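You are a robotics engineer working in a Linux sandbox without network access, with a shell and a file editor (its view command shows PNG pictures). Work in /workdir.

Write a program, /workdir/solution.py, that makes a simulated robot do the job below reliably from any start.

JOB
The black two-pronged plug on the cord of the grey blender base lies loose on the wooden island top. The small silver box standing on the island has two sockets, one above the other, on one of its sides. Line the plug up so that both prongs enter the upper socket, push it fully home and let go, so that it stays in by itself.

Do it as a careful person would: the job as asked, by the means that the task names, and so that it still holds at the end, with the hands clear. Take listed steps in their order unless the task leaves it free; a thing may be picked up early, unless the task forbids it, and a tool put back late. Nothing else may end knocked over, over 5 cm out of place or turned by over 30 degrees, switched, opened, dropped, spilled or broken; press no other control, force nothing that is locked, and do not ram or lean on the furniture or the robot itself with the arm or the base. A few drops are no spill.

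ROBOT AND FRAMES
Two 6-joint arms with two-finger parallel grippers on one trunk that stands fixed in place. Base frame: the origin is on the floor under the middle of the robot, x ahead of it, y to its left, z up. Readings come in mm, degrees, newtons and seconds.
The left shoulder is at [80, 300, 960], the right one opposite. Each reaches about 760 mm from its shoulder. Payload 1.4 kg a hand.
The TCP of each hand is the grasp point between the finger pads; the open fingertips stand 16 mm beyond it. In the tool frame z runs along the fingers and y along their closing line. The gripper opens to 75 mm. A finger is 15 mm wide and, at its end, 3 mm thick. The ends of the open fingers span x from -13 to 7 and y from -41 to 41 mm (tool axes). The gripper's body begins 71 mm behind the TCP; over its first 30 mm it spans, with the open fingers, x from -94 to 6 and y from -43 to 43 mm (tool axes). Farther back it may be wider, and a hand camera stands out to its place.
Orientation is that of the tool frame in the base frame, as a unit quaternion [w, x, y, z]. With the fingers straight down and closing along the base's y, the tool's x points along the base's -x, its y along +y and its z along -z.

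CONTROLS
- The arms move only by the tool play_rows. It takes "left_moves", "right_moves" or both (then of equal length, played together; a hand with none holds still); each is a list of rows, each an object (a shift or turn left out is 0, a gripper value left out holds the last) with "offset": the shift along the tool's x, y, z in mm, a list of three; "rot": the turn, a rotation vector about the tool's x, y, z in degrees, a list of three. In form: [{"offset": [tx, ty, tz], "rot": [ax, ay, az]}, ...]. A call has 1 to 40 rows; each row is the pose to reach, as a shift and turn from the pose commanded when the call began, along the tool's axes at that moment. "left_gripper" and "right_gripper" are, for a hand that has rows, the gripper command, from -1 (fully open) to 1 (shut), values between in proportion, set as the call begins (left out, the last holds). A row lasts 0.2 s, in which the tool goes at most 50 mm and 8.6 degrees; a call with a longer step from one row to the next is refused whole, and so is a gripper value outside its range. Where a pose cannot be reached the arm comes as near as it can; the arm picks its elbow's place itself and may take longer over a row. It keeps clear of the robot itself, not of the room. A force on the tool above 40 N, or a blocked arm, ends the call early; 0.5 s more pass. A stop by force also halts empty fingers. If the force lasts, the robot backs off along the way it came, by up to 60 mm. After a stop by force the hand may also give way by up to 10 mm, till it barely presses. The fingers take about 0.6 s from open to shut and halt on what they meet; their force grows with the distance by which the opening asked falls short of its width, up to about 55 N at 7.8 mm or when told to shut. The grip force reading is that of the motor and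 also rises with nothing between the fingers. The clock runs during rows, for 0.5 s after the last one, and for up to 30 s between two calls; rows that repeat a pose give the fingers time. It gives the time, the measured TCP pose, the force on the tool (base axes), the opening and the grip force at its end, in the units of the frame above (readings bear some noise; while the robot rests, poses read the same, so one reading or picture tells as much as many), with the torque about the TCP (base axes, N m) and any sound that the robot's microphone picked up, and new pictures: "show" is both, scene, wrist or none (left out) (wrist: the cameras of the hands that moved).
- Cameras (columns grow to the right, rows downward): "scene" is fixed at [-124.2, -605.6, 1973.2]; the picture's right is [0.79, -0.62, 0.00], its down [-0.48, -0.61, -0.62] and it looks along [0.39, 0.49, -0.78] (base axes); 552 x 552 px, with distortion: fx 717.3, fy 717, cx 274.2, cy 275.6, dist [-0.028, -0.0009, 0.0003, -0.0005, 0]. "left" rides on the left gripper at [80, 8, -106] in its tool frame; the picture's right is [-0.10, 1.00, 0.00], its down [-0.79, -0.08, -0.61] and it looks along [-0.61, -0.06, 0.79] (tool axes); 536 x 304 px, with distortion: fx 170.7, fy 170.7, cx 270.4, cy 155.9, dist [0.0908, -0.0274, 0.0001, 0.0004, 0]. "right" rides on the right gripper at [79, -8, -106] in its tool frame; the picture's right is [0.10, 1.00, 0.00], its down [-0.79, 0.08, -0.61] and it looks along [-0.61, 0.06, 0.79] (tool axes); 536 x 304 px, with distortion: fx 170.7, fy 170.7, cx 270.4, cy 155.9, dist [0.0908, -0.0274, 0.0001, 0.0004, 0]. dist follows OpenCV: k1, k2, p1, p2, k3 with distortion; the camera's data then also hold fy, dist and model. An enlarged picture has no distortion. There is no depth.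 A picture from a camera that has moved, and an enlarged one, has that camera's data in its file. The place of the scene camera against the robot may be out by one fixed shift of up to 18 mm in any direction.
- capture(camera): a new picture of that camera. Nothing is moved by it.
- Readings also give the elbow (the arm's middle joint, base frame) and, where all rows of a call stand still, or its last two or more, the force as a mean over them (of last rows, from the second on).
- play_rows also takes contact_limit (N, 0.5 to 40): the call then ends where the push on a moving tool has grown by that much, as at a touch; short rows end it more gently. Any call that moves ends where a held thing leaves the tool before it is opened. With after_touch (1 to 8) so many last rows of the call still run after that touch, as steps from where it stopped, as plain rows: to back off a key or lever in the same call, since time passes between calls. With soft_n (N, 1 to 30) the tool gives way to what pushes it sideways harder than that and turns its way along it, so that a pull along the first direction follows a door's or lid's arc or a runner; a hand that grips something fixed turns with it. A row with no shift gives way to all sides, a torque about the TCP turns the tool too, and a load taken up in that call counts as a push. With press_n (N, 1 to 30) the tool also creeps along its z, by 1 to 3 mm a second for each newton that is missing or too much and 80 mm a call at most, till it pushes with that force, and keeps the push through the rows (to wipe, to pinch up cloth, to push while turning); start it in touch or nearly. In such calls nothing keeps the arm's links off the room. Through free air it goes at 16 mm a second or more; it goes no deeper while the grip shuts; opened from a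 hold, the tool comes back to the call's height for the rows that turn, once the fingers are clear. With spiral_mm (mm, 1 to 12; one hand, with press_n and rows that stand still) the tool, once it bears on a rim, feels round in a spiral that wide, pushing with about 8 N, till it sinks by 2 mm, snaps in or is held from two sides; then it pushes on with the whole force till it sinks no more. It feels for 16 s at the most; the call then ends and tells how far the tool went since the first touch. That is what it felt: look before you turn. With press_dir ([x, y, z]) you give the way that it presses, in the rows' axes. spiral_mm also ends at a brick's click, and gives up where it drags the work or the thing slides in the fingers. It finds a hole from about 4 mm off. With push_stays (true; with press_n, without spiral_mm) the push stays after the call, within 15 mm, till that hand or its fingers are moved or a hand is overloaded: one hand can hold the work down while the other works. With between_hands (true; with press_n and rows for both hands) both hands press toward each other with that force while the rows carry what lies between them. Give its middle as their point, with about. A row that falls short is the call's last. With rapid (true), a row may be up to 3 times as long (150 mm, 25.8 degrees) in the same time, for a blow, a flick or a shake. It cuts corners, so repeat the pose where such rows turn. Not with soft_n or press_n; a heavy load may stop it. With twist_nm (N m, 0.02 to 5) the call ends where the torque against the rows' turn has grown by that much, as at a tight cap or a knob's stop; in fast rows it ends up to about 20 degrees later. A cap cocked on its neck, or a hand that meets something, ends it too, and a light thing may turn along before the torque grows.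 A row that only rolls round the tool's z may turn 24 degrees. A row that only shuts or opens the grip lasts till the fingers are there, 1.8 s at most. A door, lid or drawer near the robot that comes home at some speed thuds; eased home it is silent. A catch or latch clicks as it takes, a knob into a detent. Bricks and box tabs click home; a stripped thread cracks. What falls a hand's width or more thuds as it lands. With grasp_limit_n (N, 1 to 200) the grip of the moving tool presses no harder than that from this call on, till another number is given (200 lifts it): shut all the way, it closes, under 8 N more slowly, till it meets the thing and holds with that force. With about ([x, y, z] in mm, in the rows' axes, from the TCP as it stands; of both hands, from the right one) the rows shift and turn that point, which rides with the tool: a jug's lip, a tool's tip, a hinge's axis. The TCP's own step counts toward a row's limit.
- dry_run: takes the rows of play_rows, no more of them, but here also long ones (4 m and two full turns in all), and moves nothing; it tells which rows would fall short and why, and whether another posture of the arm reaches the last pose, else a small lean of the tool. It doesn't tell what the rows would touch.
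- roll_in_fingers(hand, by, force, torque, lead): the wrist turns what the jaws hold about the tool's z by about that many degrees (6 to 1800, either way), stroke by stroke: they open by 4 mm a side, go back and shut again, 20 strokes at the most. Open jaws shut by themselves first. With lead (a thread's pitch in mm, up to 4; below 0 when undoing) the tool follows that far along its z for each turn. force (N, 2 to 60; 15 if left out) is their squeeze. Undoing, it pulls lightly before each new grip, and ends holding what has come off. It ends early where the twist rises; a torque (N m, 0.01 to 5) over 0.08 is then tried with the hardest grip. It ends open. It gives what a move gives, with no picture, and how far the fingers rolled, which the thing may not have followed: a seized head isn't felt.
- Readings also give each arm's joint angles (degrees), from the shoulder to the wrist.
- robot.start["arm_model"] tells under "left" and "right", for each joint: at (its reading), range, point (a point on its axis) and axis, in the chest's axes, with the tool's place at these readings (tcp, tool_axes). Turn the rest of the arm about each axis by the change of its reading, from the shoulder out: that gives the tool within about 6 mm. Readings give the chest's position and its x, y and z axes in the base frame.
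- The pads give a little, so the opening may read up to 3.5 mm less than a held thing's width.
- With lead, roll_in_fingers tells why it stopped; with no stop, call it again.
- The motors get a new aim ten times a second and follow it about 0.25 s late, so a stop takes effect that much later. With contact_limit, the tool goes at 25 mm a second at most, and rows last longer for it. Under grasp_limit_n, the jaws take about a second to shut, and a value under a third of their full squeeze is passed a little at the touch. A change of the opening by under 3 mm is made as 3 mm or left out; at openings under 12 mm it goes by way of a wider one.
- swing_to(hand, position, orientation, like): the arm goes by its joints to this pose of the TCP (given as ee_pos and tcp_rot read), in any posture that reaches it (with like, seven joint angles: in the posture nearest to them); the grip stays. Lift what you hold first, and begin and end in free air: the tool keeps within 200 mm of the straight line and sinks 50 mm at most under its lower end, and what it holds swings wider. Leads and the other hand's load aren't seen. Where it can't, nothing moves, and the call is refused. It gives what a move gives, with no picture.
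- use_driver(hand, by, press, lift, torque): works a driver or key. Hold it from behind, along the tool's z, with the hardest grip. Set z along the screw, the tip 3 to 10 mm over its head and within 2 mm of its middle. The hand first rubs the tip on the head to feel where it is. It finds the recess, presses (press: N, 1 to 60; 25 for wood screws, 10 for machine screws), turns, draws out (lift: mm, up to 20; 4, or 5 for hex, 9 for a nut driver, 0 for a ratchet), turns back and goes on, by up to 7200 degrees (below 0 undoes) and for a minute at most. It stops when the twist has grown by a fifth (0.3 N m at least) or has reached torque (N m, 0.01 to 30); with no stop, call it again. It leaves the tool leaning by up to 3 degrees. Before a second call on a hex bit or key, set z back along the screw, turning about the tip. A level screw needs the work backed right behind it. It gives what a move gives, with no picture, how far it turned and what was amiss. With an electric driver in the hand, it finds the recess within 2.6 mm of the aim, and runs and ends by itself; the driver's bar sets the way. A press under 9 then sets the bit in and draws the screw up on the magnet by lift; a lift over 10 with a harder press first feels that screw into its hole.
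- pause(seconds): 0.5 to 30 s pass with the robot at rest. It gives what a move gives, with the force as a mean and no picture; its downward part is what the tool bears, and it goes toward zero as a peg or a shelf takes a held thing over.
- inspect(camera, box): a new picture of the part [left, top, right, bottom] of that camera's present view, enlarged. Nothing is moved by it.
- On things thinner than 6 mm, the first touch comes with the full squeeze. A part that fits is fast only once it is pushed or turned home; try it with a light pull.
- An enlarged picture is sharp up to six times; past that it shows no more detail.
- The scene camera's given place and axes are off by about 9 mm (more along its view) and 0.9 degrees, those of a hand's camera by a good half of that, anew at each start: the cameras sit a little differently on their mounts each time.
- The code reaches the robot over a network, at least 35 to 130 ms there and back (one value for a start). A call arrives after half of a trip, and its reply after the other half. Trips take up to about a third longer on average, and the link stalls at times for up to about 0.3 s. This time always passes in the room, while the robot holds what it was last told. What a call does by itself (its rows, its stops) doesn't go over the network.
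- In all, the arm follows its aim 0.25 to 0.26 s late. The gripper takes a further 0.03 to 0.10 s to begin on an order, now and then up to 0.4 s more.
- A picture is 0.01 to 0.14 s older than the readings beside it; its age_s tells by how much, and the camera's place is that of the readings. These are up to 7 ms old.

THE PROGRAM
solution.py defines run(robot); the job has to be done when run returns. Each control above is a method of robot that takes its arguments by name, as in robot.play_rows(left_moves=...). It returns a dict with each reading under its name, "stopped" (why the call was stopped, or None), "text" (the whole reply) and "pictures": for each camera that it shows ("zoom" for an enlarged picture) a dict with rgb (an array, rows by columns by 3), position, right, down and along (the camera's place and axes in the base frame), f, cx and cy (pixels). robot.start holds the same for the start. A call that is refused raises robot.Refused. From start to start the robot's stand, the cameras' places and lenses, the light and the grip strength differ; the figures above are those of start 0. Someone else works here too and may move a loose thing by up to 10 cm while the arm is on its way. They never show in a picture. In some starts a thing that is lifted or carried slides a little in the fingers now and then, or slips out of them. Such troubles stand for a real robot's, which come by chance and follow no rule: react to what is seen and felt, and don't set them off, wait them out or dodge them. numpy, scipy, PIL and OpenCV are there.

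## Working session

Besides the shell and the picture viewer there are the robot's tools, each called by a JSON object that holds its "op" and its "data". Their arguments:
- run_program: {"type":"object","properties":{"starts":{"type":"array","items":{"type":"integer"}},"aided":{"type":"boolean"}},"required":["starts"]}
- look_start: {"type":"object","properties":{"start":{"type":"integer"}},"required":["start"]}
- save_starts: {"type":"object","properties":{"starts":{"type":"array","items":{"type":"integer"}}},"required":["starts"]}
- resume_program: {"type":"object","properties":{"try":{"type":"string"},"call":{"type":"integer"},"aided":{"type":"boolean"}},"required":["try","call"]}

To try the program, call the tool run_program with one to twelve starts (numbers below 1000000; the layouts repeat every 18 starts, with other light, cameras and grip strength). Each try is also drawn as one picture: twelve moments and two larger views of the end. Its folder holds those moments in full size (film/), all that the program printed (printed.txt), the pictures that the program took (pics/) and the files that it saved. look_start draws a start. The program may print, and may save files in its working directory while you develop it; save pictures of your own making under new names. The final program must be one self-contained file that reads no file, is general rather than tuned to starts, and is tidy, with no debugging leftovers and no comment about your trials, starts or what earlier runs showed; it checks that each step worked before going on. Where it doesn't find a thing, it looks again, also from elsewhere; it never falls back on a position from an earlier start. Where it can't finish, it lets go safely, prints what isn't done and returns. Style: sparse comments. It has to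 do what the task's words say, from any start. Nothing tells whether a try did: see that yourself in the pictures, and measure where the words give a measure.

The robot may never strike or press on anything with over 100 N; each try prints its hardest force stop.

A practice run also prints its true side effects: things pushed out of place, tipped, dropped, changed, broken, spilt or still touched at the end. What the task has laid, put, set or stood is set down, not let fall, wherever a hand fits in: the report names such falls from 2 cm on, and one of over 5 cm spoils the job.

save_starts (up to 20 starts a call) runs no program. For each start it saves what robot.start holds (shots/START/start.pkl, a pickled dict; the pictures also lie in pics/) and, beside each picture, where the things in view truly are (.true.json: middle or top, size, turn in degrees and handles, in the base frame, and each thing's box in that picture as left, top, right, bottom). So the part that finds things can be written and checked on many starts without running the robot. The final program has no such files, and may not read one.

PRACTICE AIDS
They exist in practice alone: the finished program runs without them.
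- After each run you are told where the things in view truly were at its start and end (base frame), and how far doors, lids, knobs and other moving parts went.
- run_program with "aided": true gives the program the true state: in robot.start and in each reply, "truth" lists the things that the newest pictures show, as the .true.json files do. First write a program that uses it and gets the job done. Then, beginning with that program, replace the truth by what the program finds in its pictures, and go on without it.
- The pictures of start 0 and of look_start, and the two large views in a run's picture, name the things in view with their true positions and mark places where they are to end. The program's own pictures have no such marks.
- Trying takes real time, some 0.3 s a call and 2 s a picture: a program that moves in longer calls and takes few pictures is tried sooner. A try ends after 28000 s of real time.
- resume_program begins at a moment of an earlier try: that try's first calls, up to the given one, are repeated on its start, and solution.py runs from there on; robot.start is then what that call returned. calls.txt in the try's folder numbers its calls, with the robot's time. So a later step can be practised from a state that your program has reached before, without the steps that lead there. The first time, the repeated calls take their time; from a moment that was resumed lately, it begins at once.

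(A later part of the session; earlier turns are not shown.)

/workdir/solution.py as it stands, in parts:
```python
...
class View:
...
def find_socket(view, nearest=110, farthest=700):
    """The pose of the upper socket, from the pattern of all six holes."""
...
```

{"op": "run_program", "data": {"starts": [100,101,102,103,104,105,106,107,108,109,110,111]}}

```text
start 100: the program ran to its end; ended at 201 s after 155 calls; force stops 0; side effects: none; picture: runs/041_start100/film.png
truly, at the start (base frame, mm): blender plug middle [600.0, 100.0, 918.0], turned -179.0 degrees; island outlet upper socket middle [590.0, -76.0, 998.0], turned -180.0 degrees; wind-up timer middle [629.0, 372.0, 942.0], turned 20.0 degrees; timer dial middle [639.0, 345.0, 944.0], turned to 0.0 degrees (shut 0.0, open 300.0); thing middle [590.0, -130.0, 965.0], turned -180.0 degrees; blender cord middle [657.0, 57.0, 949.0]; blender speed dial middle [780.0, 243.0, 985.0], turned to 0.0 degrees (shut 0.0, open 120.0); blender middle [780.0, 150.0, 975.0], turned -180.0 degrees; blender drive middle [780.0, 150.0, 1046.0], turned to -0.0 degrees (shut 0.0, open 180.0)
truly, at the end (base frame, mm): blender plug middle [590.0, -55.0, 989.0], turned 180.0 degrees; island outlet upper socket middle [590.0, -76.0, 998.0], turned -180.0 degrees; thing middle [590.0, -130.0, 965.0], turned -180.0 degrees; timer dial middle [639.0, 345.0, 944.0], turned to 0.0 degrees (shut 0.0, open 300.0); wind-up timer middle [629.0, 372.0, 942.0], turned 20.0 degrees; blender cord middle [667.0, 13.0, 972.0]; blender drive middle [780.0, 150.0, 1046.0], turned to 0.0 degrees (shut 0.0, open 180.0); blender middle [780.0, 150.0, 975.0], turned 180.0 degrees; blender speed dial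 middle [780.0, 243.0, 985.0], turned to 0.0 degrees (shut 0.0, open 120.0)
truly, parts that move: timer dial turns from 0 (shut) to 300 (open) degrees: 0 at the start, 0 to 0 on the way, 0 at the end; blender speed dial turns from 0 (shut) to 120 (open) degrees: 0 at the start, 0 to 0 on the way, 0 at the end; blender drive turns from 0 (shut) to 180 (open) degrees: -0 at the start, -0 to -0 on the way, 0 at the end; kitchen scale tare button slides from 0 (shut) to 2 (open) mm: -0 at the start, -0 to -0 on the way, -0 at the end
Starting over: the plug cannot be made out in the hand
Starting over: the plug is not squarely between the fingers
Starting over: the plug has slipped in the fingers

start 101: the program ran to its end; ended at 78 s after 66 calls; force stops 0; side effects: none; picture: runs/041_start101/film.png
truly, at the start (base frame, mm): blender plug middle [550.0, 100.0, 918.0], turned -179.0 degrees; island outlet upper socket middle [540.0, -76.0, 998.0], turned -180.0 degrees; wind-up timer middle [579.0, 372.0, 942.0], turned 20.0 degrees; timer dial middle [589.0, 345.0, 944.0], turned to 0.0 degrees (shut 0.0, open 300.0); thing middle [540.0, -130.0, 965.0], turned -180.0 degrees; blender cord middle [607.0, 57.0, 949.0]; blender middle [730.0, 150.0, 975.0], turned -180.0 degrees; blender drive middle [730.0, 150.0, 1046.0], turned to -0.0 degrees (shut 0.0, open 180.0); mashing bowl middle [800.0, 330.0, 936.0], turned 180.0 degrees; kitchen scale middle [770.0, -50.0, 909.0], turned 0.0 degrees
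truly, at the end (base frame, mm): blender plug middle [540.0, -55.0, 989.0], turned 180.0 degrees; island outlet upper socket middle [540.0, -76.0, 998.0], turned -180.0 degrees; thing middle [540.0, -130.0, 965.0], turned -180.0 degrees; timer dial middle [589.0, 345.0, 944.0], turned to 0.0 degrees (shut 0.0, open 300.0); wind-up timer middle [579.0, 372.0, 942.0], turned 20.0 degrees; blender cord middle [616.0, 13.0, 972.0]; blender drive middle [730.0, 150.0, 1046.0], turned to -0.0 degrees (shut 0.0, open 180.0); blender speed dial middle [730.0, 243.0, 985.0], turned to 0.0 degrees (shut 0.0, open 120.0); blender middle [730.0, 150.0, 975.0], turned -180.0 degrees; kitchen scale middle [770.0, -50.0, 909.0], turned 0.0 degrees
truly, parts that move: timer dial turns from 0 (shut) to 300 (open) degrees: 0 at the start, 0 to 0 on the way, 0 at the end; blender drive turns from 0 (shut) to 180 (open) degrees: -0 at the start, -0 to -0 on the way, -0 at the end; blender speed dial turns from 0 (shut) to 120 (open) degrees: 0 at the start, 0 to 0 on the way, 0 at the end; kitchen scale tare button slides from 0 (shut) to 2 (open) mm: -0 at the start, -0 to -0 on the way, -0 at the end

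start 102: the program ran to its end; ended at 74 s after 63 calls; force stops 0; side effects: none; picture: runs/041_start102/film.png
truly, at the start (base frame, mm): blender plug middle [500.0, 100.0, 918.0], turned -179.0 degrees; island outlet upper socket middle [490.0, -76.0, 998.0], turned -180.0 degrees; wind-up timer middle [529.0, 372.0, 942.0], turned 20.0 degrees; timer dial middle [539.0, 345.0, 944.0], turned to 0.0 degrees (shut 0.0, open 300.0); thing middle [490.0, -130.0, 965.0], turned -180.0 degrees; blender cord middle [557.0, 57.0, 949.0]; blender speed dial middle [680.0, 243.0, 985.0], turned to 0.0 degrees (shut 0.0, open 120.0); blender middle [680.0, 150.0, 975.0], turned -180.0 degrees; lid drawer middle [715.0, 239.0, 759.0], slid to 0.0 (shut 0.0, open 330.0); blender drive middle [680.0, 150.0, 1046.0], turned to -0.0 degrees (shut 0.0, open 180.0); boiled potato middle [748.0, 334.0, 926.0]; mashing bowl middle [750.0, 330.0, 936.0], turned 180.0 degrees
truly, at the end (base frame, mm): blender plug middle [490.0, -55.0, 989.0], turned 180.0 degrees; island outlet upper socket middle [490.0, -76.0, 998.0], turned -180.0 degrees; timer dial middle [539.0, 345.0, 944.0], turned to 0.0 degrees (shut 0.0, open 300.0); wind-up timer middle [529.0, 372.0, 942.0], turned 20.0 degrees; blender cord middle [566.0, 14.0, 972.0]; thing middle [490.0, -130.0, 965.0], turned -180.0 degrees; blender drive middle [680.0, 150.0, 1046.0], turned to -0.0 degrees (shut 0.0, open 180.0); blender speed dial middle [680.0, 243.0, 985.0], turned to 0.0 degrees (shut 0.0, open 120.0); blender middle [680.0, 150.0, 975.0], turned -180.0 degrees; mashing bowl middle [750.0, 330.0, 936.0], turned 180.0 degrees; boiled potato middle [748.0, 334.0, 926.0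]; kitchen scale middle [720.0, -50.0, 909.0], turned 0.0 degrees; lid drawer middle [715.0, 239.0, 759.0], slid to 0.0 (shut 0.0, open 330.0)
truly, parts that move: timer dial turns from 0 (shut) to 300 (open) degrees: 0 at the start, 0 to 0 on the way, 0 at the end; blender speed dial turns from 0 (shut) to 120 (open) degrees: 0 at the start, 0 to 0 on the way, 0 at the end; lid drawer slides from 0 (shut) to 330 (open) mm: 0 at the start, 0 to 0 on the way, 0 at the end; blender drive turns from 0 (shut) to 180 (open) degrees: -0 at the start, -0 to -0 on the way, -0 at the end; kitchen scale tare button slides from 0 (shut) to 2 (open) mm: -0 at the start, -0 to -0 on the way, -0 at the end

start 103: the program ran to its end; ended at 351 s after 277 calls; force stops 0; side effects: none; picture: runs/041_start103/film.png
truly, at the start (base frame, mm): blender plug middle [600.0, 100.0, 918.0], turned -179.0 degrees; island outlet upper socket middle [590.0, -76.0, 998.0], turned -180.0 degrees; wind-up timer middle [629.0, 372.0, 942.0], turned 20.0 degrees; timer dial middle [639.0, 345.0, 944.0], turned to 0.0 degrees (shut 0.0, open 300.0); thing middle [590.0, -130.0, 965.0], turned -180.0 degrees; blender cord middle [657.0, 57.0, 949.0]; blender speed dial middle [780.0, 243.0, 985.0], turned to 0.0 degrees (shut 0.0, open 120.0); blender middle [780.0, 150.0, 975.0], turned -180.0 degrees; lid drawer middle [815.0, 239.0, 759.0], slid to 0.0 (shut 0.0, open 330.0); blender drive middle [780.0, 150.0, 1046.0], turned to -0.0 degrees (shut 0.0, open 180.0)
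truly, at the end (base frame, mm): blender plug middle [590.0, -55.0, 989.0], turned 180.0 degrees; island outlet upper socket middle [590.0, -76.0, 998.0], turned -180.0 degrees; thing middle [590.0, -130.0, 965.0], turned -180.0 degrees; timer dial middle [639.0, 345.0, 944.0], turned to 0.0 degrees (shut 0.0, open 300.0); wind-up timer middle [629.0, 372.0, 942.0], turned 20.0 degrees; blender cord middle [666.0, 12.0, 971.0]; blender drive middle [780.0, 150.0, 1046.0], turned to -0.0 degrees (shut 0.0, open 180.0); blender speed dial middle [780.0, 243.0, 985.0], turned to 0.0 degrees (shut 0.0, open 120.0); blender middle [780.0, 150.0, 975.0], turned -180.0 degrees
truly, parts that move: timer dial turns from 0 (shut) to 300 (open) degrees: 0 at the start, 0 to 0 on the way, 0 at the end; blender speed dial turns from 0 (shut) to 120 (open) degrees: 0 at the start, 0 to 0 on the way, 0 at the end; lid drawer slides from 0 (shut) to 330 (open) mm: 0 at the start, 0 to 0 on the way, 0 at the end; blender drive turns from 0 (shut) to 180 (open) degrees: -0 at the start, -0 to -0 on the way, -0 at the end; kitchen scale tare button slides from 0 (shut) to 2 (open) mm: -0 at the start, -0 to -0 on the way, -0 at the end
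Starting over: the prongs did not go home in the holes

start 104: the program ran to its end; ended at 72 s after 66 calls; force stops 0; side effects: none; picture: runs/041_start104/film.png
truly, at the start (base frame, mm): blender plug middle [550.0, 100.0, 918.0], turned -179.0 degrees; island outlet upper socket middle [540.0, -76.0, 998.0], turned -180.0 degrees; wind-up timer middle [579.0, 372.0, 942.0], turned 20.0 degrees; timer dial middle [589.0, 345.0, 944.0], turned to 0.0 degrees (shut 0.0, open 300.0); thing middle [540.0, -130.0, 965.0], turned -180.0 degrees; blender cord middle [607.0, 57.0, 949.0]; blender middle [730.0, 150.0, 975.0], turned -180.0 degrees; blender drive middle [730.0, 150.0, 1046.0], turned to -0.0 degrees (shut 0.0, open 180.0); mashing bowl middle [800.0, 330.0, 936.0], turned 180.0 degrees; kitchen scale middle [770.0, -50.0, 909.0], turned 0.0 degrees
truly, at the end (base frame, mm): blender plug middle [540.0, -55.0, 989.0], turned 180.0 degrees; island outlet upper socket middle [540.0, -76.0, 998.0], turned -180.0 degrees; thing middle [540.0, -130.0, 965.0], turned -180.0 degrees; timer dial middle [589.0, 345.0, 944.0], turned to 0.0 degrees (shut 0.0, open 300.0); wind-up timer middle [579.0, 372.0, 942.0], turned 20.0 degrees; blender cord middle [616.0, 14.0, 972.0]; blender drive middle [730.0, 150.0, 1046.0], turned to -0.0 degrees (shut 0.0, open 180.0); blender speed dial middle [730.0, 243.0, 985.0], turned to 0.0 degrees (shut 0.0, open 120.0); blender middle [730.0, 150.0, 975.0], turned -180.0 degrees; kitchen scale middle [770.0, -50.0, 909.0], turned 0.0 degrees
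truly, parts that move: timer dial turns from 0 (shut) to 300 (open) degrees: 0 at the start, 0 to 0 on the way, 0 at the end; blender drive turns from 0 (shut) to 180 (open) degrees: -0 at the start, -0 to -0 on the way, -0 at the end; blender speed dial turns from 0 (shut) to 120 (open) degrees: 0 at the start, 0 to 0 on the way, 0 at the end; kitchen scale tare button slides from 0 (shut) to 2 (open) mm: -0 at the start, -0 to -0 on the way, -0 at the end

start 105: the program ran to its end; ended at 83 s after 77 calls; force stops 0; side effects: none; picture: runs/041_start105/film.png
truly, at the start (base frame, mm): blender plug middle [600.0, 100.0, 918.0], turned -179.0 degrees; island outlet upper socket middle [590.0, -76.0, 998.0], turned -180.0 degrees; wind-up timer middle [629.0, 372.0, 942.0], turned 20.0 degrees; timer dial middle [639.0, 345.0, 944.0], turned to 0.0 degrees (shut 0.0, open 300.0); thing middle [590.0, -130.0, 965.0], turned -180.0 degrees; blender cord middle [657.0, 57.0, 949.0]; blender speed dial middle [780.0, 243.0, 985.0], turned to 0.0 degrees (shut 0.0, open 120.0); blender middle [780.0, 150.0, 975.0], turned -180.0 degrees; blender drive middle [780.0, 150.0, 1046.0], turned to -0.0 degrees (shut 0.0, open 180.0)
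truly, at the end (base frame, mm): blender plug middle [590.0, -55.0, 989.0], turned 180.0 degrees; island outlet upper socket middle [590.0, -76.0, 998.0], turned -180.0 degrees; thing middle [590.0, -130.0, 965.0], turned -180.0 degrees; blender cord middle [666.0, 13.0, 972.0]; blender drive middle [780.0, 150.0, 1046.0], turned to -0.0 degrees (shut 0.0, open 180.0); blender middle [780.0, 150.0, 975.0], turned -180.0 degrees; timer dial middle [639.0, 345.0, 944.0], turned to 0.0 degrees (shut 0.0, open 300.0); wind-up timer middle [629.0, 372.0, 942.0], turned 20.0 degrees; blender speed dial middle [780.0, 243.0, 985.0], turned to 0.0 degrees (shut 0.0, open 120.0); kitchen scale middle [820.0, -50.0, 909.0], turned 0.0 degrees
truly, parts that move: timer dial turns from 0 (shut) to 300 (open) degrees: 0 at the start, 0 to 0 on the way, 0 at the end; blender speed dial turns from 0 (shut) to 120 (open) degrees: 0 at the start, 0 to 0 on the way, 0 at the end; blender drive turns from 0 (shut) to 180 (open) degrees: -0 at the start, -0 to -0 on the way, -0 at the end; kitchen scale tare button slides from 0 (shut) to 2 (open) mm: -0 at the start, -0 to -0 on the way, -0 at the end

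start 106: the program ran to its end; ended at 146 s after 128 calls; force stops 0; side effects: none; picture: runs/041_start106/film.png
truly, at the start (base frame, mm): blender plug middle [550.0, 100.0, 918.0], turned -179.0 degrees; island outlet upper socket middle [540.0, -76.0, 998.0], turned -180.0 degrees; wind-up timer middle [579.0, 372.0, 942.0], turned 20.0 degrees; thing middle [540.0, -130.0, 965.0], turned -180.0 degrees; blender cord middle [607.0, 57.0, 949.0]; blender middle [730.0, 150.0, 975.0], turned -180.0 degrees; mashing bowl middle [800.0, 330.0, 936.0], turned 180.0 degrees; kitchen scale middle [770.0, -50.0, 909.0], turned 0.0 degrees
truly, at the end (base frame, mm): blender plug middle [540.0, -55.0, 989.0], turned 180.0 degrees; island outlet upper socket middle [540.0, -76.0, 998.0], turned -180.0 degrees; thing middle [540.0, -130.0, 965.0], turned -180.0 degrees; timer dial middle [589.0, 345.0, 944.0], turned to 0.0 degrees (shut 0.0, open 300.0); wind-up timer middle [579.0, 372.0, 942.0], turned 20.0 degrees; blender cord middle [616.0, 13.0, 972.0]; blender speed dial middle [730.0, 243.0, 985.0], turned to 0.0 degrees (shut 0.0, open 120.0); blender middle [730.0, 150.0, 975.0], turned -180.0 degrees; kitchen scale middle [770.0, -50.0, 909.0], turned 0.0 degrees; mashing bowl middle [800.0, 330.0, 936.0], turned 180.0 degrees
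truly, parts that move: timer dial turns from 0 (shut) to 300 (open) degrees: 0 at the start, 0 to 0 on the way, 0 at the end; blender drive turns from 0 (shut) to 180 (open) degrees: -0 at the start, -0 to -0 on the way, -0 at the end; blender speed dial turns from 0 (shut) to 120 (open) degrees: 0 at the start, 0 to 0 on the way, 0 at the end; kitchen scale tare button slides from 0 (shut) to 2 (open) mm: -0 at the start, -0 to -0 on the way, -0 at the end
Starting over: the socket cannot be made out from near by

start 107: the program ran to its end; ended at 102 s after 87 calls; force stops 0; side effects: none; picture: runs/041_start107/film.png
truly, at the start (base frame, mm): blender plug middle [550.0, 100.0, 918.0], turned -179.0 degrees; island outlet upper socket middle [540.0, -76.0, 998.0], turned -180.0 degrees; wind-up timer middle [579.0, 372.0, 942.0], turned 20.0 degrees; timer dial middle [589.0, 345.0, 944.0], turned to 0.0 degrees (shut 0.0, open 300.0); thing middle [540.0, -130.0, 965.0], turned -180.0 degrees; blender cord middle [607.0, 57.0, 949.0]; blender speed dial middle [730.0, 243.0, 985.0], turned to 0.0 degrees (shut 0.0, open 120.0); blender middle [730.0, 150.0, 975.0], turned -180.0 degrees; blender drive middle [730.0, 150.0, 1046.0], turned to -0.0 degrees (shut 0.0, open 180.0); boiled potato middle [798.0, 334.0, 926.0]; mashing bowl middle [800.0, 330.0, 936.0], turned 180.0 degrees; kitchen scale middle [770.0, -50.0, 909.0], turned 0.0 degrees
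truly, at the end (base frame, mm): blender plug middle [540.0, -55.0, 989.0], turned 180.0 degrees; island outlet upper socket middle [540.0, -76.0, 998.0], turned -180.0 degrees; thing middle [540.0, -130.0, 965.0], turned -180.0 degrees; timer dial middle [589.0, 345.0, 944.0], turned to 0.0 degrees (shut 0.0, open 300.0); wind-up timer middle [579.0, 372.0, 942.0], turned 20.0 degrees; blender cord middle [615.0, 14.0, 972.0]; blender drive middle [730.0, 150.0, 1046.0], turned to -0.0 degrees (shut 0.0, open 180.0); blender speed dial middle [730.0, 243.0, 985.0], turned to 0.0 degrees (shut 0.0, open 120.0); blender middle [730.0, 150.0, 975.0], turned -180.0 degrees; mashing bowl middle [800.0, 330.0, 936.0], turned 180.0 degrees; boiled potato middle [798.0, 334.0, 926.0]; kitchen scale middle [770.0, -50.0, 909.0], turned 0.0 degrees
truly, parts that move: timer dial turns from 0 (shut) to 300 (open) degrees: 0 at the start, 0 to 0 on the way, 0 at the end; blender speed dial turns from 0 (shut) to 120 (open) degrees: 0 at the start, 0 to 0 on the way, 0 at the end; blender drive turns from 0 (shut) to 180 (open) degrees: -0 at the start, -0 to -0 on the way, -0 at the end; kitchen scale tare button slides from 0 (shut) to 2 (open) mm: -0 at the start, -0 to -0 on the way, -0 at the end

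start 108: the program ran to its end; ended at 110 s after 92 calls; force stops 0; side effects: none; picture: runs/041_start108/film.png
truly, at the start (base frame, mm): blender plug middle [500.0, 100.0, 918.0], turned -179.0 degrees; island outlet upper socket middle [490.0, -76.0, 998.0], turned -180.0 degrees; wind-up timer middle [529.0, 372.0, 942.0], turned 20.0 degrees; timer dial middle [539.0, 345.0, 944.0], turned to 0.0 degrees (shut 0.0, open 300.0); thing middle [490.0, -130.0, 965.0], turned -180.0 degrees; blender cord middle [557.0, 57.0, 949.0]; blender speed dial middle [680.0, 243.0, 985.0], turned to 0.0 degrees (shut 0.0, open 120.0); blender middle [680.0, 150.0, 975.0], turned -180.0 degrees; blender drive middle [680.0, 150.0, 1046.0], turned to -0.0 degrees (shut 0.0, open 180.0); boiled potato middle [748.0, 334.0, 926.0]; mashing bowl middle [750.0, 330.0, 936.0], turned 180.0 degrees
truly, at the end (base frame, mm): blender plug middle [490.0, -55.0, 989.0], turned 180.0 degrees; island outlet upper socket middle [490.0, -76.0, 998.0], turned -180.0 degrees; timer dial middle [539.0, 345.0, 944.0], turned to 0.0 degrees (shut 0.0, open 300.0); wind-up timer middle [529.0, 372.0, 942.0], turned 20.0 degrees; blender cord middle [567.0, 13.0, 972.0]; thing middle [490.0, -130.0, 965.0], turned -180.0 degrees; blender drive middle [680.0, 150.0, 1046.0], turned to 0.0 degrees (shut 0.0, open 180.0); blender speed dial middle [680.0, 243.0, 985.0], turned to 0.0 degrees (shut 0.0, open 120.0); blender middle [680.0, 150.0, 975.0], turned 180.0 degrees; mashing bowl middle [750.0, 330.0, 936.0], turned 180.0 degrees; boiled potato middle [748.0, 334.0, 926.0]; kitchen scale middle [720.0, -50.0, 909.0], turned 0.0 degrees
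truly, parts that move: timer dial turns from 0 (shut) to 300 (open) degrees: 0 at the start, 0 to 0 on the way, 0 at the end; blender speed dial turns from 0 (shut) to 120 (open) degrees: 0 at the start, 0 to 0 on the way, 0 at the end; blender drive turns from 0 (shut) to 180 (open) degrees: -0 at the start, -0 to -0 on the way, 0 at the end; kitchen scale tare button slides from 0 (shut) to 2 (open) mm: -0 at the start, -0 to -0 on the way, -0 at the end
Starting over: the plug is not squarely between the fingers

start 109: the program ran to its end; ended at 132 s after 101 calls; force stops 0; side effects: none; picture: runs/041_start109/film.png
truly, at the start (base frame, mm): blender plug middle [600.0, 100.0, 918.0], turned -179.0 degrees; island outlet upper socket middle [590.0, -76.0, 998.0], turned -180.0 degrees; wind-up timer middle [629.0, 372.0, 942.0], turned 20.0 degrees; timer dial middle [639.0, 345.0, 944.0], turned to 0.0 degrees (shut 0.0, open 300.0); thing middle [590.0, -130.0, 965.0], turned -180.0 degrees; blender cord middle [657.0, 57.0, 949.0]; blender middle [780.0, 150.0, 975.0], turned -180.0 degrees; blender drive middle [780.0, 150.0, 1046.0], turned to -0.0 degrees (shut 0.0, open 180.0)
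truly, at the end (base frame, mm): blender plug middle [590.0, -55.0, 989.0], turned 180.0 degrees; island outlet upper socket middle [590.0, -76.0, 998.0], turned -180.0 degrees; thing middle [590.0, -130.0, 965.0], turned -180.0 degrees; timer dial middle [639.0, 345.0, 944.0], turned to 0.0 degrees (shut 0.0, open 300.0); wind-up timer middle [629.0, 372.0, 942.0], turned 20.0 degrees; blender cord middle [666.0, 12.0, 972.0]; blender drive middle [780.0, 150.0, 1046.0], turned to -0.0 degrees (shut 0.0, open 180.0); blender speed dial middle [780.0, 243.0, 985.0], turned to 0.0 degrees (shut 0.0, open 120.0); blender middle [780.0, 150.0, 975.0], turned -180.0 degrees
truly, parts that move: timer dial turns from 0 (shut) to 300 (open) degrees: 0 at the start, 0 to 0 on the way, 0 at the end; blender drive turns from 0 (shut) to 180 (open) degrees: -0 at the start, -0 to -0 on the way, -0 at the end; blender speed dial turns from 0 (shut) to 120 (open) degrees: 0 at the start, 0 to 0 on the way, 0 at the end; kitchen scale tare button slides from 0 (shut) to 2 (open) mm: -0 at the start, -0 to -0 on the way, -0 at the end
Starting over: the plug cannot be made out in the hand

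start 110: the program ran to its end; ended at 196 s after 167 calls; force stops 0; side effects: none; picture: runs/041_start110/film.png
truly, at the start (base frame, mm): blender plug middle [550.0, 100.0, 918.0], turned -179.0 degrees; island outlet upper socket middle [540.0, -76.0, 998.0], turned -180.0 degrees; wind-up timer middle [579.0, 372.0, 942.0], turned 20.0 degrees; thing middle [540.0, -130.0, 965.0], turned -180.0 degrees; blender cord middle [607.0, 57.0, 949.0]; blender speed dial middle [730.0, 243.0, 985.0], turned to 0.0 degrees (shut 0.0, open 120.0); blender middle [730.0, 150.0, 975.0], turned -180.0 degrees; blender drive middle [730.0, 150.0, 1046.0], turned to -0.0 degrees (shut 0.0, open 180.0); mashing bowl middle [800.0, 330.0, 936.0], turned 180.0 degrees
truly, at the end (base frame, mm): blender plug middle [540.0, -55.0, 989.0], turned 180.0 degrees; island outlet upper socket middle [540.0, -76.0, 998.0], turned -180.0 degrees; thing middle [540.0, -130.0, 965.0], turned -180.0 degrees; timer dial middle [589.0, 345.0, 944.0], turned to 0.0 degrees (shut 0.0, open 300.0); wind-up timer middle [579.0, 372.0, 942.0], turned 20.0 degrees; blender cord middle [616.0, 13.0, 972.0]; blender drive middle [730.0, 150.0, 1046.0], turned to -0.0 degrees (shut 0.0, open 180.0); blender speed dial middle [730.0, 243.0, 985.0], turned to 0.0 degrees (shut 0.0, open 120.0); blender middle [730.0, 150.0, 975.0], turned -180.0 degrees
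truly, parts that move: blender speed dial turns from 0 (shut) to 120 (open) degrees: 0 at the start, 0 to 0 on the way, 0 at the end; blender drive turns from 0 (shut) to 180 (open) degrees: -0 at the start, -0 to -0 on the way, -0 at the end; timer dial turns from 0 (shut) to 300 (open) degrees: 0 at the start, 0 to 0 on the way, 0 at the end; kitchen scale tare button slides from 0 (shut) to 2 (open) mm: -0 at the start, -0 to -0 on the way, -0 at the end
Starting over: the socket cannot be made out from near by
Starting over: the socket cannot be made out from near by

start 111: the program ran to its end; ended at 75 s after 64 calls; force stops 0; side effects: none; picture: runs/041_start111/film.png
truly, at the start (base frame, mm): blender plug middle [500.0, 100.0, 918.0], turned -179.0 degrees; island outlet upper socket middle [490.0, -76.0, 998.0], turned -180.0 degrees; wind-up timer middle [529.0, 372.0, 942.0], turned 20.0 degrees; timer dial middle [539.0, 345.0, 944.0], turned to 0.0 degrees (shut 0.0, open 300.0); thing middle [490.0, -130.0, 965.0], turned -180.0 degrees; blender cord middle [557.0, 57.0, 949.0]; blender speed dial middle [680.0, 243.0, 985.0], turned to 0.0 degrees (shut 0.0, open 120.0); blender middle [680.0, 150.0, 975.0], turned -180.0 degrees; blender drive middle [680.0, 150.0, 1046.0], turned to -0.0 degrees (shut 0.0, open 180.0); boiled potato middle [748.0, 334.0, 926.0]; mashing bowl middle [750.0, 330.0, 936.0], turned 180.0 degrees
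truly, at the end (base frame, mm): blender plug middle [490.0, -55.0, 989.0], turned 180.0 degrees; island outlet upper socket middle [490.0, -76.0, 998.0], turned -180.0 degrees; timer dial middle [539.0, 345.0, 944.0], turned to 0.0 degrees (shut 0.0, open 300.0); wind-up timer middle [529.0, 372.0, 942.0], turned 20.0 degrees; blender cord middle [566.0, 13.0, 972.0]; thing middle [490.0, -130.0, 965.0], turned -180.0 degrees; blender drive middle [680.0, 150.0, 1046.0], turned to -0.0 degrees (shut 0.0, open 180.0); blender speed dial middle [680.0, 243.0, 985.0], turned to 0.0 degrees (shut 0.0, open 120.0); blender middle [680.0, 150.0, 975.0], turned -180.0 degrees; mashing bowl middle [750.0, 330.0, 936.0], turned 180.0 degrees; boiled potato middle [748.0, 334.0, 926.0]; kitchen scale middle [720.0, -50.0, 909.0], turned 0.0 degrees
truly, parts that move: timer dial turns from 0 (shut) to 300 (open) degrees: 0 at the start, 0 to 0 on the way, 0 at the end; blender speed dial turns from 0 (shut) to 120 (open) degrees: 0 at the start, 0 to 0 on the way, 0 at the end; blender drive turns from 0 (shut) to 180 (open) degrees: -0 at the start, -0 to -0 on the way, -0 at the end; kitchen scale tare button slides from 0 (shut) to 2 (open) mm: -0 at the start, -0 to -0 on the way, -0 at the end
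```

View /workdir/runs/041_start103/film.png

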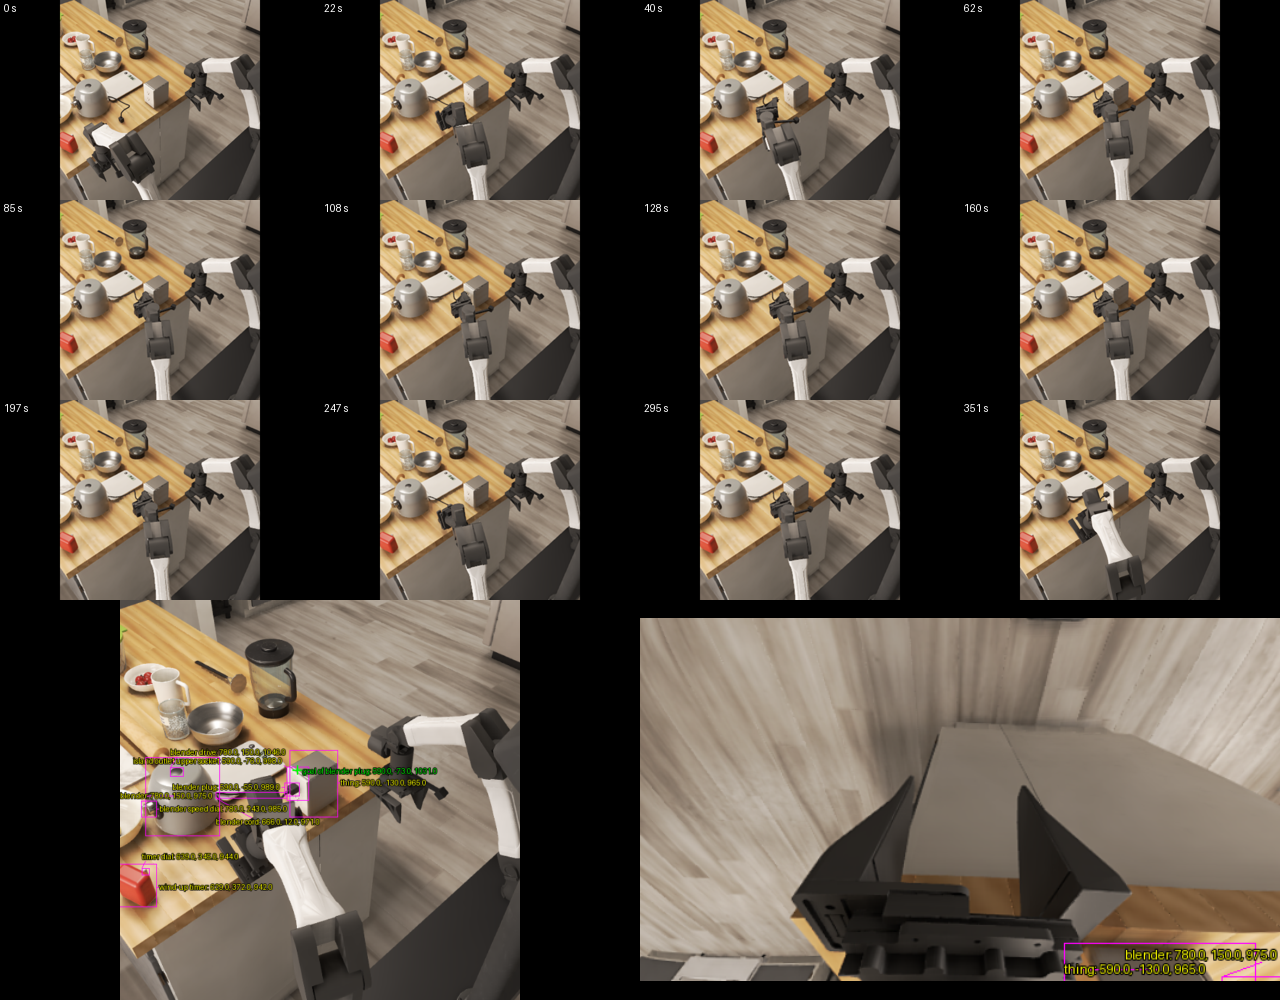

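```bash
cd /workdir && cat dev.py; cat brief.sh; ls runs/041_start110 runs/041_start110/pics | head -120; cut -c1-200 runs/041_start110/calls.txt | head -70
```

```text
# ---- development logging
import pickle, traceback
LOG=[]
class Spy:
    def __init__(s,r): s._r=r; s.start=r.start; s.Refused=r.Refused; s.last=r.start; LOG.append(('start',{},r.start))
    def __getattr__(s,n):
        def f(**kw):
            out=getattr(s._r,n)(**kw); LOG.append((n,kw,out))
            if n=='play_rows': s.last=out
            return out
        return f
def _tr(r):
    for t in r.get('truth') or []:
        if t['name']=='blender plug': return t['centre']+[t['yaw'],t['tilt']]
def _p(p): return np.round(np.r_[p.p,np.degrees(turn_vector(p.R))],1).tolist()
def _wrap(cls,name,after):
    if not hasattr(cls,name): return
    f=getattr(cls,name)
    def g(self,*a,**k):
        try: out=f(self,*a,**k)
        except Trouble as t:
            LOG.append(('note',name,'TROUBLE %s'%t)); raise
        LOG.append(('note',name,after(self,a,out))); return out
    setattr(cls,name,g)
_play=Arm.play
def _play2(self,commands,**o):
    q,l=self.joints,self.lead; out=_play(self,commands,**o); LOG.append(('joints',dict(q0=q,lead=l,cmd=commands[-1],q1=self.joints),None)); return out
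Arm.play=_play2
_fit=Shape.find
def _fit2(self,view,*a,**k):
    out=_fit(self,view,*a,**k); LOG.append(('fit',dict(pose=(out[0].p,out[0].R),cam=(view.pose.p,view.pose.R),shape=self.__dict__),out[1])); return out
Shape.find=_fit2
def _q(): return round([l for l in LOG if l[0]=='fit'][-1][2],2)
def _tl(): return _tr([l for l in LOG if l[0] in('inspect','play_rows')][-1][2])
def _heard(a): return [l for l in a.reply.get('text','').split('\n') if not l.startswith(('t:','left_','right_','chest','left joints','right joints','stops so'))]
_wrap(Arm,'calibrate',lambda s,a,o:(o,_q(),_p(s.mount)))
_wrap(Arm,'move',lambda s,a,o:(_p(s.tool)[:3],'err',np.round(s.tool.p-a[0].p,1).tolist(),_tl(),'F',s.reply['left_contact_force'],*_heard(s)))
_wrap(Arm,'press',lambda s,a,o:(max(a[0]),_p(s.tool)[:3],'F',s.reply['left_contact_force'],o,_tl(),*_heard(s)))
_wrap(Arm,'grip',lambda s,a,o:(a[0],s.opening,o,_tl(),*_heard(s)))
_wrap(Job,'spot_socket',lambda s,a,o:o and _p(o))
_wrap(Job,'spot_plug',lambda s,a,o:o and (_p(o),_q()))
_wrap(Job,'follow_plug',lambda s,a,o:(_p(o),_q(),_tl()))
_mh=measure_held
def measure_held(view,guess):
    out=_mh(view,guess); LOG.append(('held',dict(pose=(out[0].p,out[0].R),guess=(guess.p,guess.R),cam=(view.pose.p,view.pose.R)),out[1])); return out
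_wrap(Job,'see_held',lambda s,a,o:('tip',np.round(s.held.inv()(FINGERTIP),1).tolist(),'pitch',round(_p(s.held)[4]+109,1),'raw',np.round(s.measures[-1][0][[0,2,4]]*[1,1,57],1).tolist(),round([l for l in LOG if l[0]=='held'][-1][2].sum(),1),_tl()))
_wrap(Job,'see_socket',lambda s,a,o:(o,np.round(s.socket.p,1).tolist(),np.round(np.degrees(turn_vector(s.socket.R@axes(Y,-X).T)),1).tolist(),'h',round(s.height(s.arm.tool),1),'face',np.round(s.socket.inv()(s.face()),1).tolist()))
def _now(s):
    r=s.robot
    return _tr(r._r.capture(camera='left')) if 'truth' in r.start else None
_wrap(Job,'offer',lambda s,a,o:(a[0],np.round(s.miss((0,0)),1).tolist(),_tl()))
_wrap(Arm,'turn_joint',lambda s,a,o:(a[0],round(np.degrees(a[1]),2),_p(s.tool)[:3],_tl(),'F',s.reply['left_contact_force'],*_heard(s)))
_fc=lambda s:np.round(s.socket.inv()(s.face()),1).tolist()
_wrap(Job,'take_aim',lambda s,a,o:(a[0],'miss',np.round(s.miss(a[0]),1).tolist(),_fc(s),_tl()))
_wrap(Job,'enter',lambda s,a,o:(o,_fc(s),_tl()))
_wrap(Job,'push_home',lambda s,a,o:(o,_fc(s),_tl()))
_wrap(Job,'put_back',lambda s,a,o:(_tl(),))
_wrap(Job,'let_go',lambda s,a,o:(_tl(),))
_wrap(Job,'line_up',lambda s,a,o:(np.round(s.socket.p,1).tolist(),))
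_wrap(Arm,'settle',lambda s,a,o:(_p(s.tool),'F',s.reply['left_contact_force'],*_heard(s)))
_wrap(Job,'is_seated',lambda s,a,o:(o,))
_wrap(Arm,'shove',lambda s,a,o:(_p(s.tool)[:3],'F',s.reply['left_contact_force'],_tl()))
_wrap(Job,'survey',lambda s,a,o:(a[1],))
_run=run
def run(robot):
    try: _run(Spy(robot))
    except Exception: traceback.print_exc()
    pickle.dump(LOG,open('log.pkl','wb'))
    with open('notes.txt','w') as f:
        for l in LOG:
            if l[0]=='note': print(l[1],*(l[2] if isinstance(l[2],tuple) else [l[2]]),file=f)
for d in runs/$1; do echo == $d; grep "^take_aim\|^enter\|^push_home\|TROUBLE\|^press\|^put_back\|^is_seated\|^shove\|^spot_plug" $d/notes.txt | sed 's/\.0\b//g; s/, /,/g' | cut -c1-${3:-130} | head -${2:-30}; done
runs/041_start110:
calls.txt
film
film.png
pics
printed.txt
solution.py

runs/041_start110/pics:
000_left.json
000_left.png
000_right.json
000_right.png
000_scene.json
000_scene.png
003_zoom.json
003_zoom.png
004_left.json
004_left.png
005_zoom.json
005_zoom.png
006_zoom.json
006_zoom.png
009_left.json
009_left.png
010_zoom.json
010_zoom.png
014_zoom.json
014_zoom.png
016_zoom.json
016_zoom.png
018_zoom.json
018_zoom.png
028_zoom.json
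028_zoom.png
031_zoom.json
031_zoom.png
033_zoom.json
033_zoom.png
034_zoom.json
034_zoom.png
036_zoom.json
036_zoom.png
037_zoom.json
037_zoom.png
040_zoom.json
040_zoom.png
041_zoom.json
041_zoom.png
043_zoom.json
043_zoom.png
044_zoom.json
044_zoom.png
047_zoom.json
047_zoom.png
048_zoom.json
048_zoom.png
050_zoom.json
050_zoom.png
051_zoom.json
051_zoom.png
065_zoom.json
065_zoom.png
067_left.json
067_left.png
068_zoom.json
068_zoom.png
072_zoom.json
072_zoom.png
074_zoom.json
074_zoom.png
077_zoom.json
077_zoom.png
086_zoom.json
086_zoom.png
089_zoom.json
089_zoom.png
091_zoom.json
091_zoom.png
092_zoom.json
092_zoom.png
094_zoom.json
094_zoom.png
095_zoom.json
095_zoom.png
098_zoom.json
098_zoom.png
099_zoom.json
099_zoom.png
101_zoom.json
101_zoom.png
102_zoom.json
102_zoom.png
104_zoom.json
104_zoom.png
105_zoom.json
105_zoom.png
108_zoom.json
108_zoom.png
109_zoom.json
109_zoom.png
123_zoom.json
123_zoom.png
125_left.json
125_left.png
126_zoom.json
126_zoom.png
129_zoom.json
129_zoom.png
132_zoom.json
132_zoom.png
134_zoom.json
134_zoom.png
143_zoom.json
143_zoom.png
146_zoom.json
146_zoom.png
148_zoom.json
148_zoom.png
149_zoom.json
1 1.6 s play_rows
2 3.8 s play_rows
3 3.9 s inspect
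4 4.1 s capture
5 4.2 s inspect
6 4.3 s inspect
7 5.4 s play_rows
8 5.5 s capture
9 5.6 s inspect
10 7.6 s play_rows
11 10.4 s play_rows
12 10.5 s inspect
13 11.8 s play_rows
14 11.9 s inspect
15 13.2 s play_rows
16 13.3 s inspect
17 15.3 s play_rows
18 16.9 s play_rows
19 17.8 s play_rows
20 19.0 s play_rows
21 20.2 s play_rows
22 21.2 s play_rows
23 23.0 s play_rows
24 23.1 s inspect
25 28.3 s play_rows
26 28.4 s inspect
27 30.7 s play_rows
28 30.8 s inspect
29 31.4 s inspect
30 32.6 s play_rows
31 32.7 s inspect
32 33.3 s inspect
33 34.4 s play_rows
34 34.4 s inspect
35 35.1 s inspect
36 36.2 s play_rows
37 36.2 s inspect
38 36.9 s inspect
39 38.4 s play_rows
40 38.4 s inspect
41 39.0 s inspect
42 40.0 s play_rows
43 40.1 s inspect
44 40.8 s inspect
45 41.8 s play_rows
46 44.0 s play_rows
47 48.7 s play_rows
48 52.1 s play_rows
49 53.1 s play_rows
50 54.3 s play_rows
51 55.6 s play_rows
52 58.5 s play_rows
53 59.5 s play_rows
54 62.1 s play_rows
55 62.2 s inspect
56 63.2 s play_rows
57 63.2 s capture
58 63.4 s inspect
59 65.5 s play_rows
60 68.7 s play_rows
61 68.8 s inspect
62 70.1 s play_rows
63 70.2 s inspect
64 71.5 s play_rows
65 71.6 s inspect
66 73.5 s play_rows
67 74.9 s play_rows
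68 75.9 s play_rows
69 77.1 s play_rows
70 78.3 s play_rows
```

```bash
cd /workdir && python3 - <<'EOF'
from PIL import Image
import numpy as np
ims=[f'runs/041_start110/pics/{n:03d}_zoom.png' for n in (34,37,41,44,48,51)]
import glob
l=sorted(glob.glob('runs/041_start106/pics/*_zoom.png')); print([x[-12:-9] for x in l])
W=Image.new('RGB',(3*500,4*285))
for i,f in enumerate(ims):
    im=Image.open(f); print(im.size); W.paste(im.resize((500,284)),((i%3)*500,(i//3)*285))
k=[j for j,x in enumerate(l)]
sel=l[10:22:2]
print(sel)
for i,f in enumerate(sel):
    W.paste(Image.open(f).resize((500,284)),((i%3)*500,(2+i//3)*285))
W.save('tmp/v.png')
EOF
```

```text
['003', '005', '006', '010', '014', '016', '018', '028', '031', '033', '034', '036', '037', '040', '041', '043', '044', '046', '047', '050', '051', '065', '068', '072', '074', '075', '077', '078', '088', '091', '093', '094', '096', '097', '100', '101', '103', '104', '106', '107', '110', '111', '113', '128', '150']
(536, 306)
(536, 306)
(536, 306)
(536, 306)
(536, 306)
(536, 306)
['runs/041_start106/pics/034_zoom.png', 'runs/041_start106/pics/037_zoom.png', 'runs/041_start106/pics/041_zoom.png', 'runs/041_start106/pics/044_zoom.png', 'runs/041_start106/pics/047_zoom.png', 'runs/041_start106/pics/051_zoom.png']
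```

View /workdir/tmp/v.png

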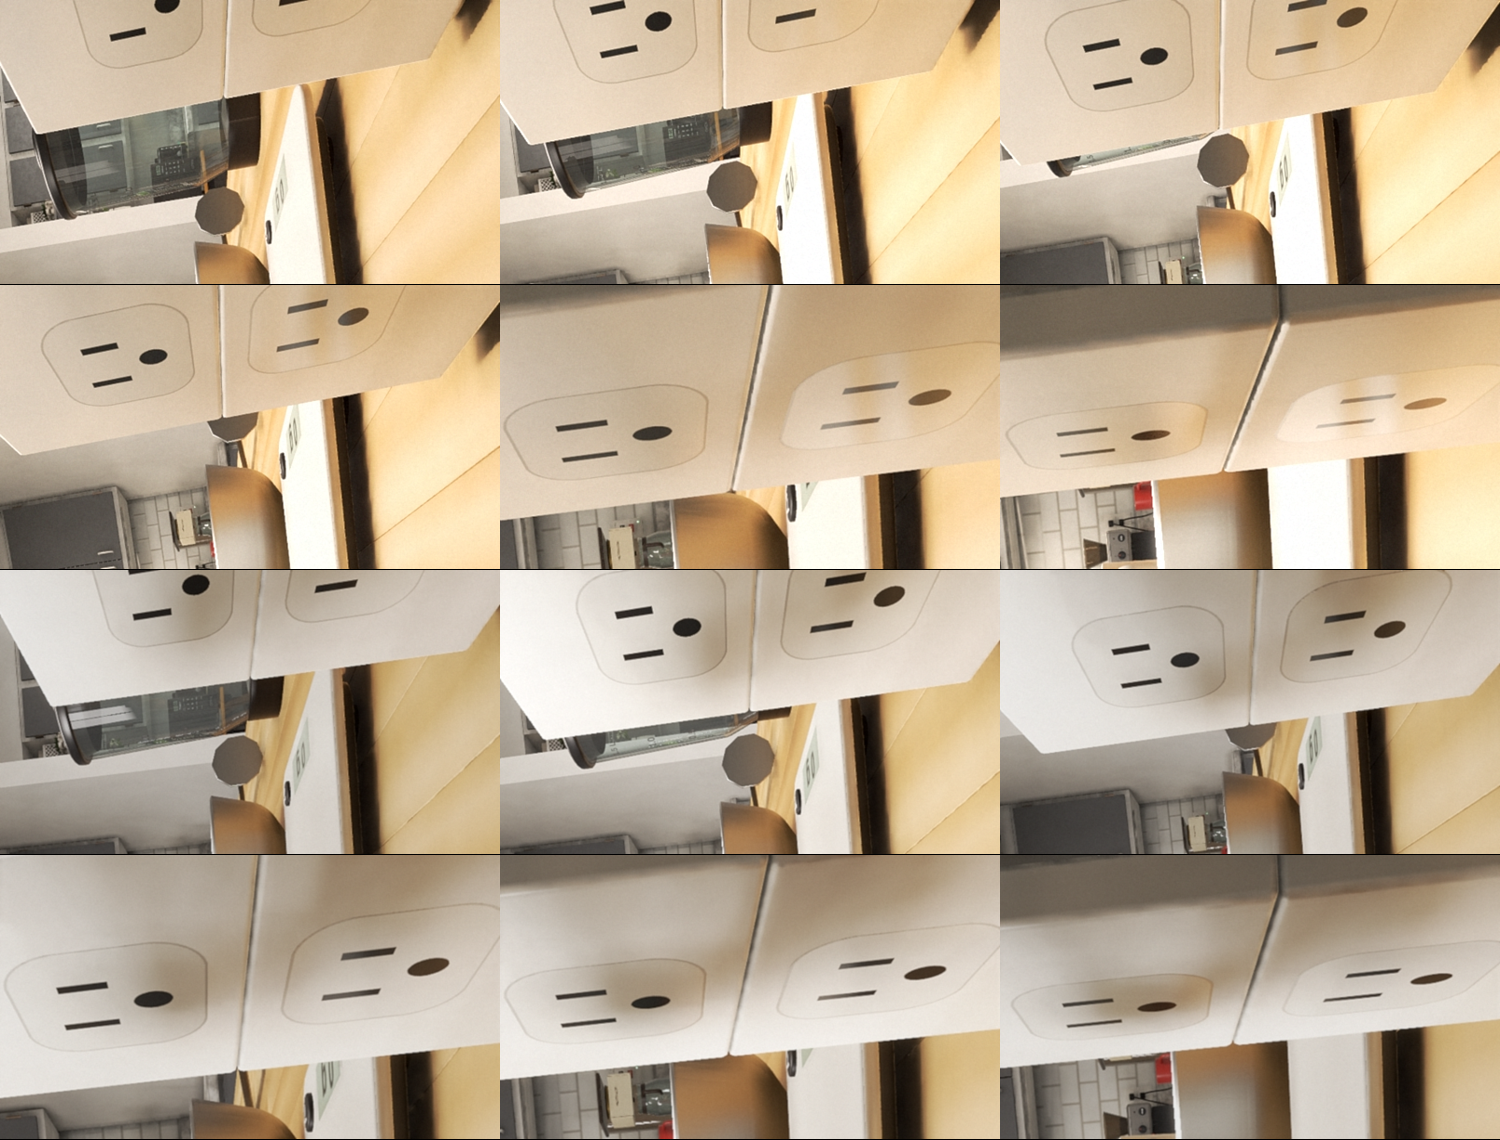

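```bash
cd /workdir && cat > t50.py <<'EOF'
import json,glob,sys,numpy as np
from PIL import Image
import importlib.util
sp=importlib.util.spec_from_file_location('s','solution.py'); s=importlib.util.module_from_spec(sp); sp.loader.exec_module(s)
def load(f):
    d=json.load(open(f)); d['rgb']=np.array(Image.open(f[:-5]+'.png').convert('RGB')); return d
if __name__=='__main__':
  for st,ns in ((110,(5,6,34,37,41,44,48,51,92,95,99,102)),(106,(5,6,34,37,41,44,47,51))):
    for n in ns:
        d=load(f'runs/041_start{st}/pics/{n:03d}_zoom.json')
        v=s.View(d)
        k=d['f']/170.7
        so=s.find_socket(v,90,700)
        print(st,n,'f',round(d['f']),'top row in undistorted full',round(155.9-d['cy']/k),'bottom',round(155.9+(306-d['cy'])/k),'left',round(270-d['cx']/k),np.round(d['position']),so and np.round(so.p,1))
EOF
python3 t50.py; cat runs/041_start110/pics/034_zoom.json
```

```text
110 5 f 514 top row in undistorted full 197 bottom 299 left 350 [ 266.  198. 1099.] None
110 6 f 516 top row in undistorted full 119 bottom 221 left 56 [ 266.  198. 1099.] [ 550.7  -61.7 1002.9]
110 34 f 549 top row in undistorted full 7 bottom 102 left 223 [414.  31. 990.] None
110 37 f 553 top row in undistorted full 6 bottom 101 left 213 [412.  14. 985.] None
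110 41 f 550 top row in undistorted full 6 bottom 101 left 215 [413.  -4. 986.] None
110 44 f 554 top row in undistorted full 11 bottom 105 left 209 [412. -16. 982.] [ 532.1  -76.9 1002. ]
110 48 f 869 top row in undistorted full 33 bottom 93 left 243 [397. -32. 991.] [ 531.2  -77.  1001.7]
110 51 f 860 top row in undistorted full 44 bottom 105 left 248 [396. -47. 994.] None
110 92 f 542 top row in undistorted full 6 bottom 102 left 219 [411.  23. 989.] None
110 95 f 547 top row in undistorted full 6 bottom 102 left 215 [411.   8. 987.] None
110 99 f 549 top row in undistorted full 6 bottom 101 left 212 [412.  -3. 984.] None
110 102 f 556 top row in undistorted full 13 bottom 107 left 217 [412. -15. 986.] [ 531.9  -77.4 1001.2]
106 5 f 528 top row in undistorted full 184 bottom 283 left 347 [ 267.  198. 1102.] None
106 6 f 516 top row in undistorted full 123 bottom 225 left 51 [ 267.  198. 1102.] [ 553.7  -69.5 1010.2]
106 34 f 547 top row in undistorted full 6 bottom 102 left 217 [417.  24. 996.] None
106 37 f 565 top row in undistorted full 6 bottom 98 left 209 [414.  10. 993.] None
106 41 f 564 top row in undistorted full 9 bottom 102 left 206 [413.  -8. 991.] [ 530.   -71.1 1008.1]
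106 44 f 877 top row in undistorted full 29 bottom 89 left 238 [396. -13. 993.] None
106 47 f 892 top row in undistorted full 43 bottom 101 left 246 [393. -25. 996.] None
106 51 f 889 top row in undistorted full 50 bottom 109 left 246 [393. -37. 997.] None
{"position": [414.5, 31.4, 990.3], "right": [0.1135, 0.0344, -0.9929], "down": [0.0148, 0.9992, 0.0362], "along": [0.9935, -0.0187, 0.113], "f": 548.8, "cx": 149.9, "cy": 479.6, "age_s": 0.041}
```

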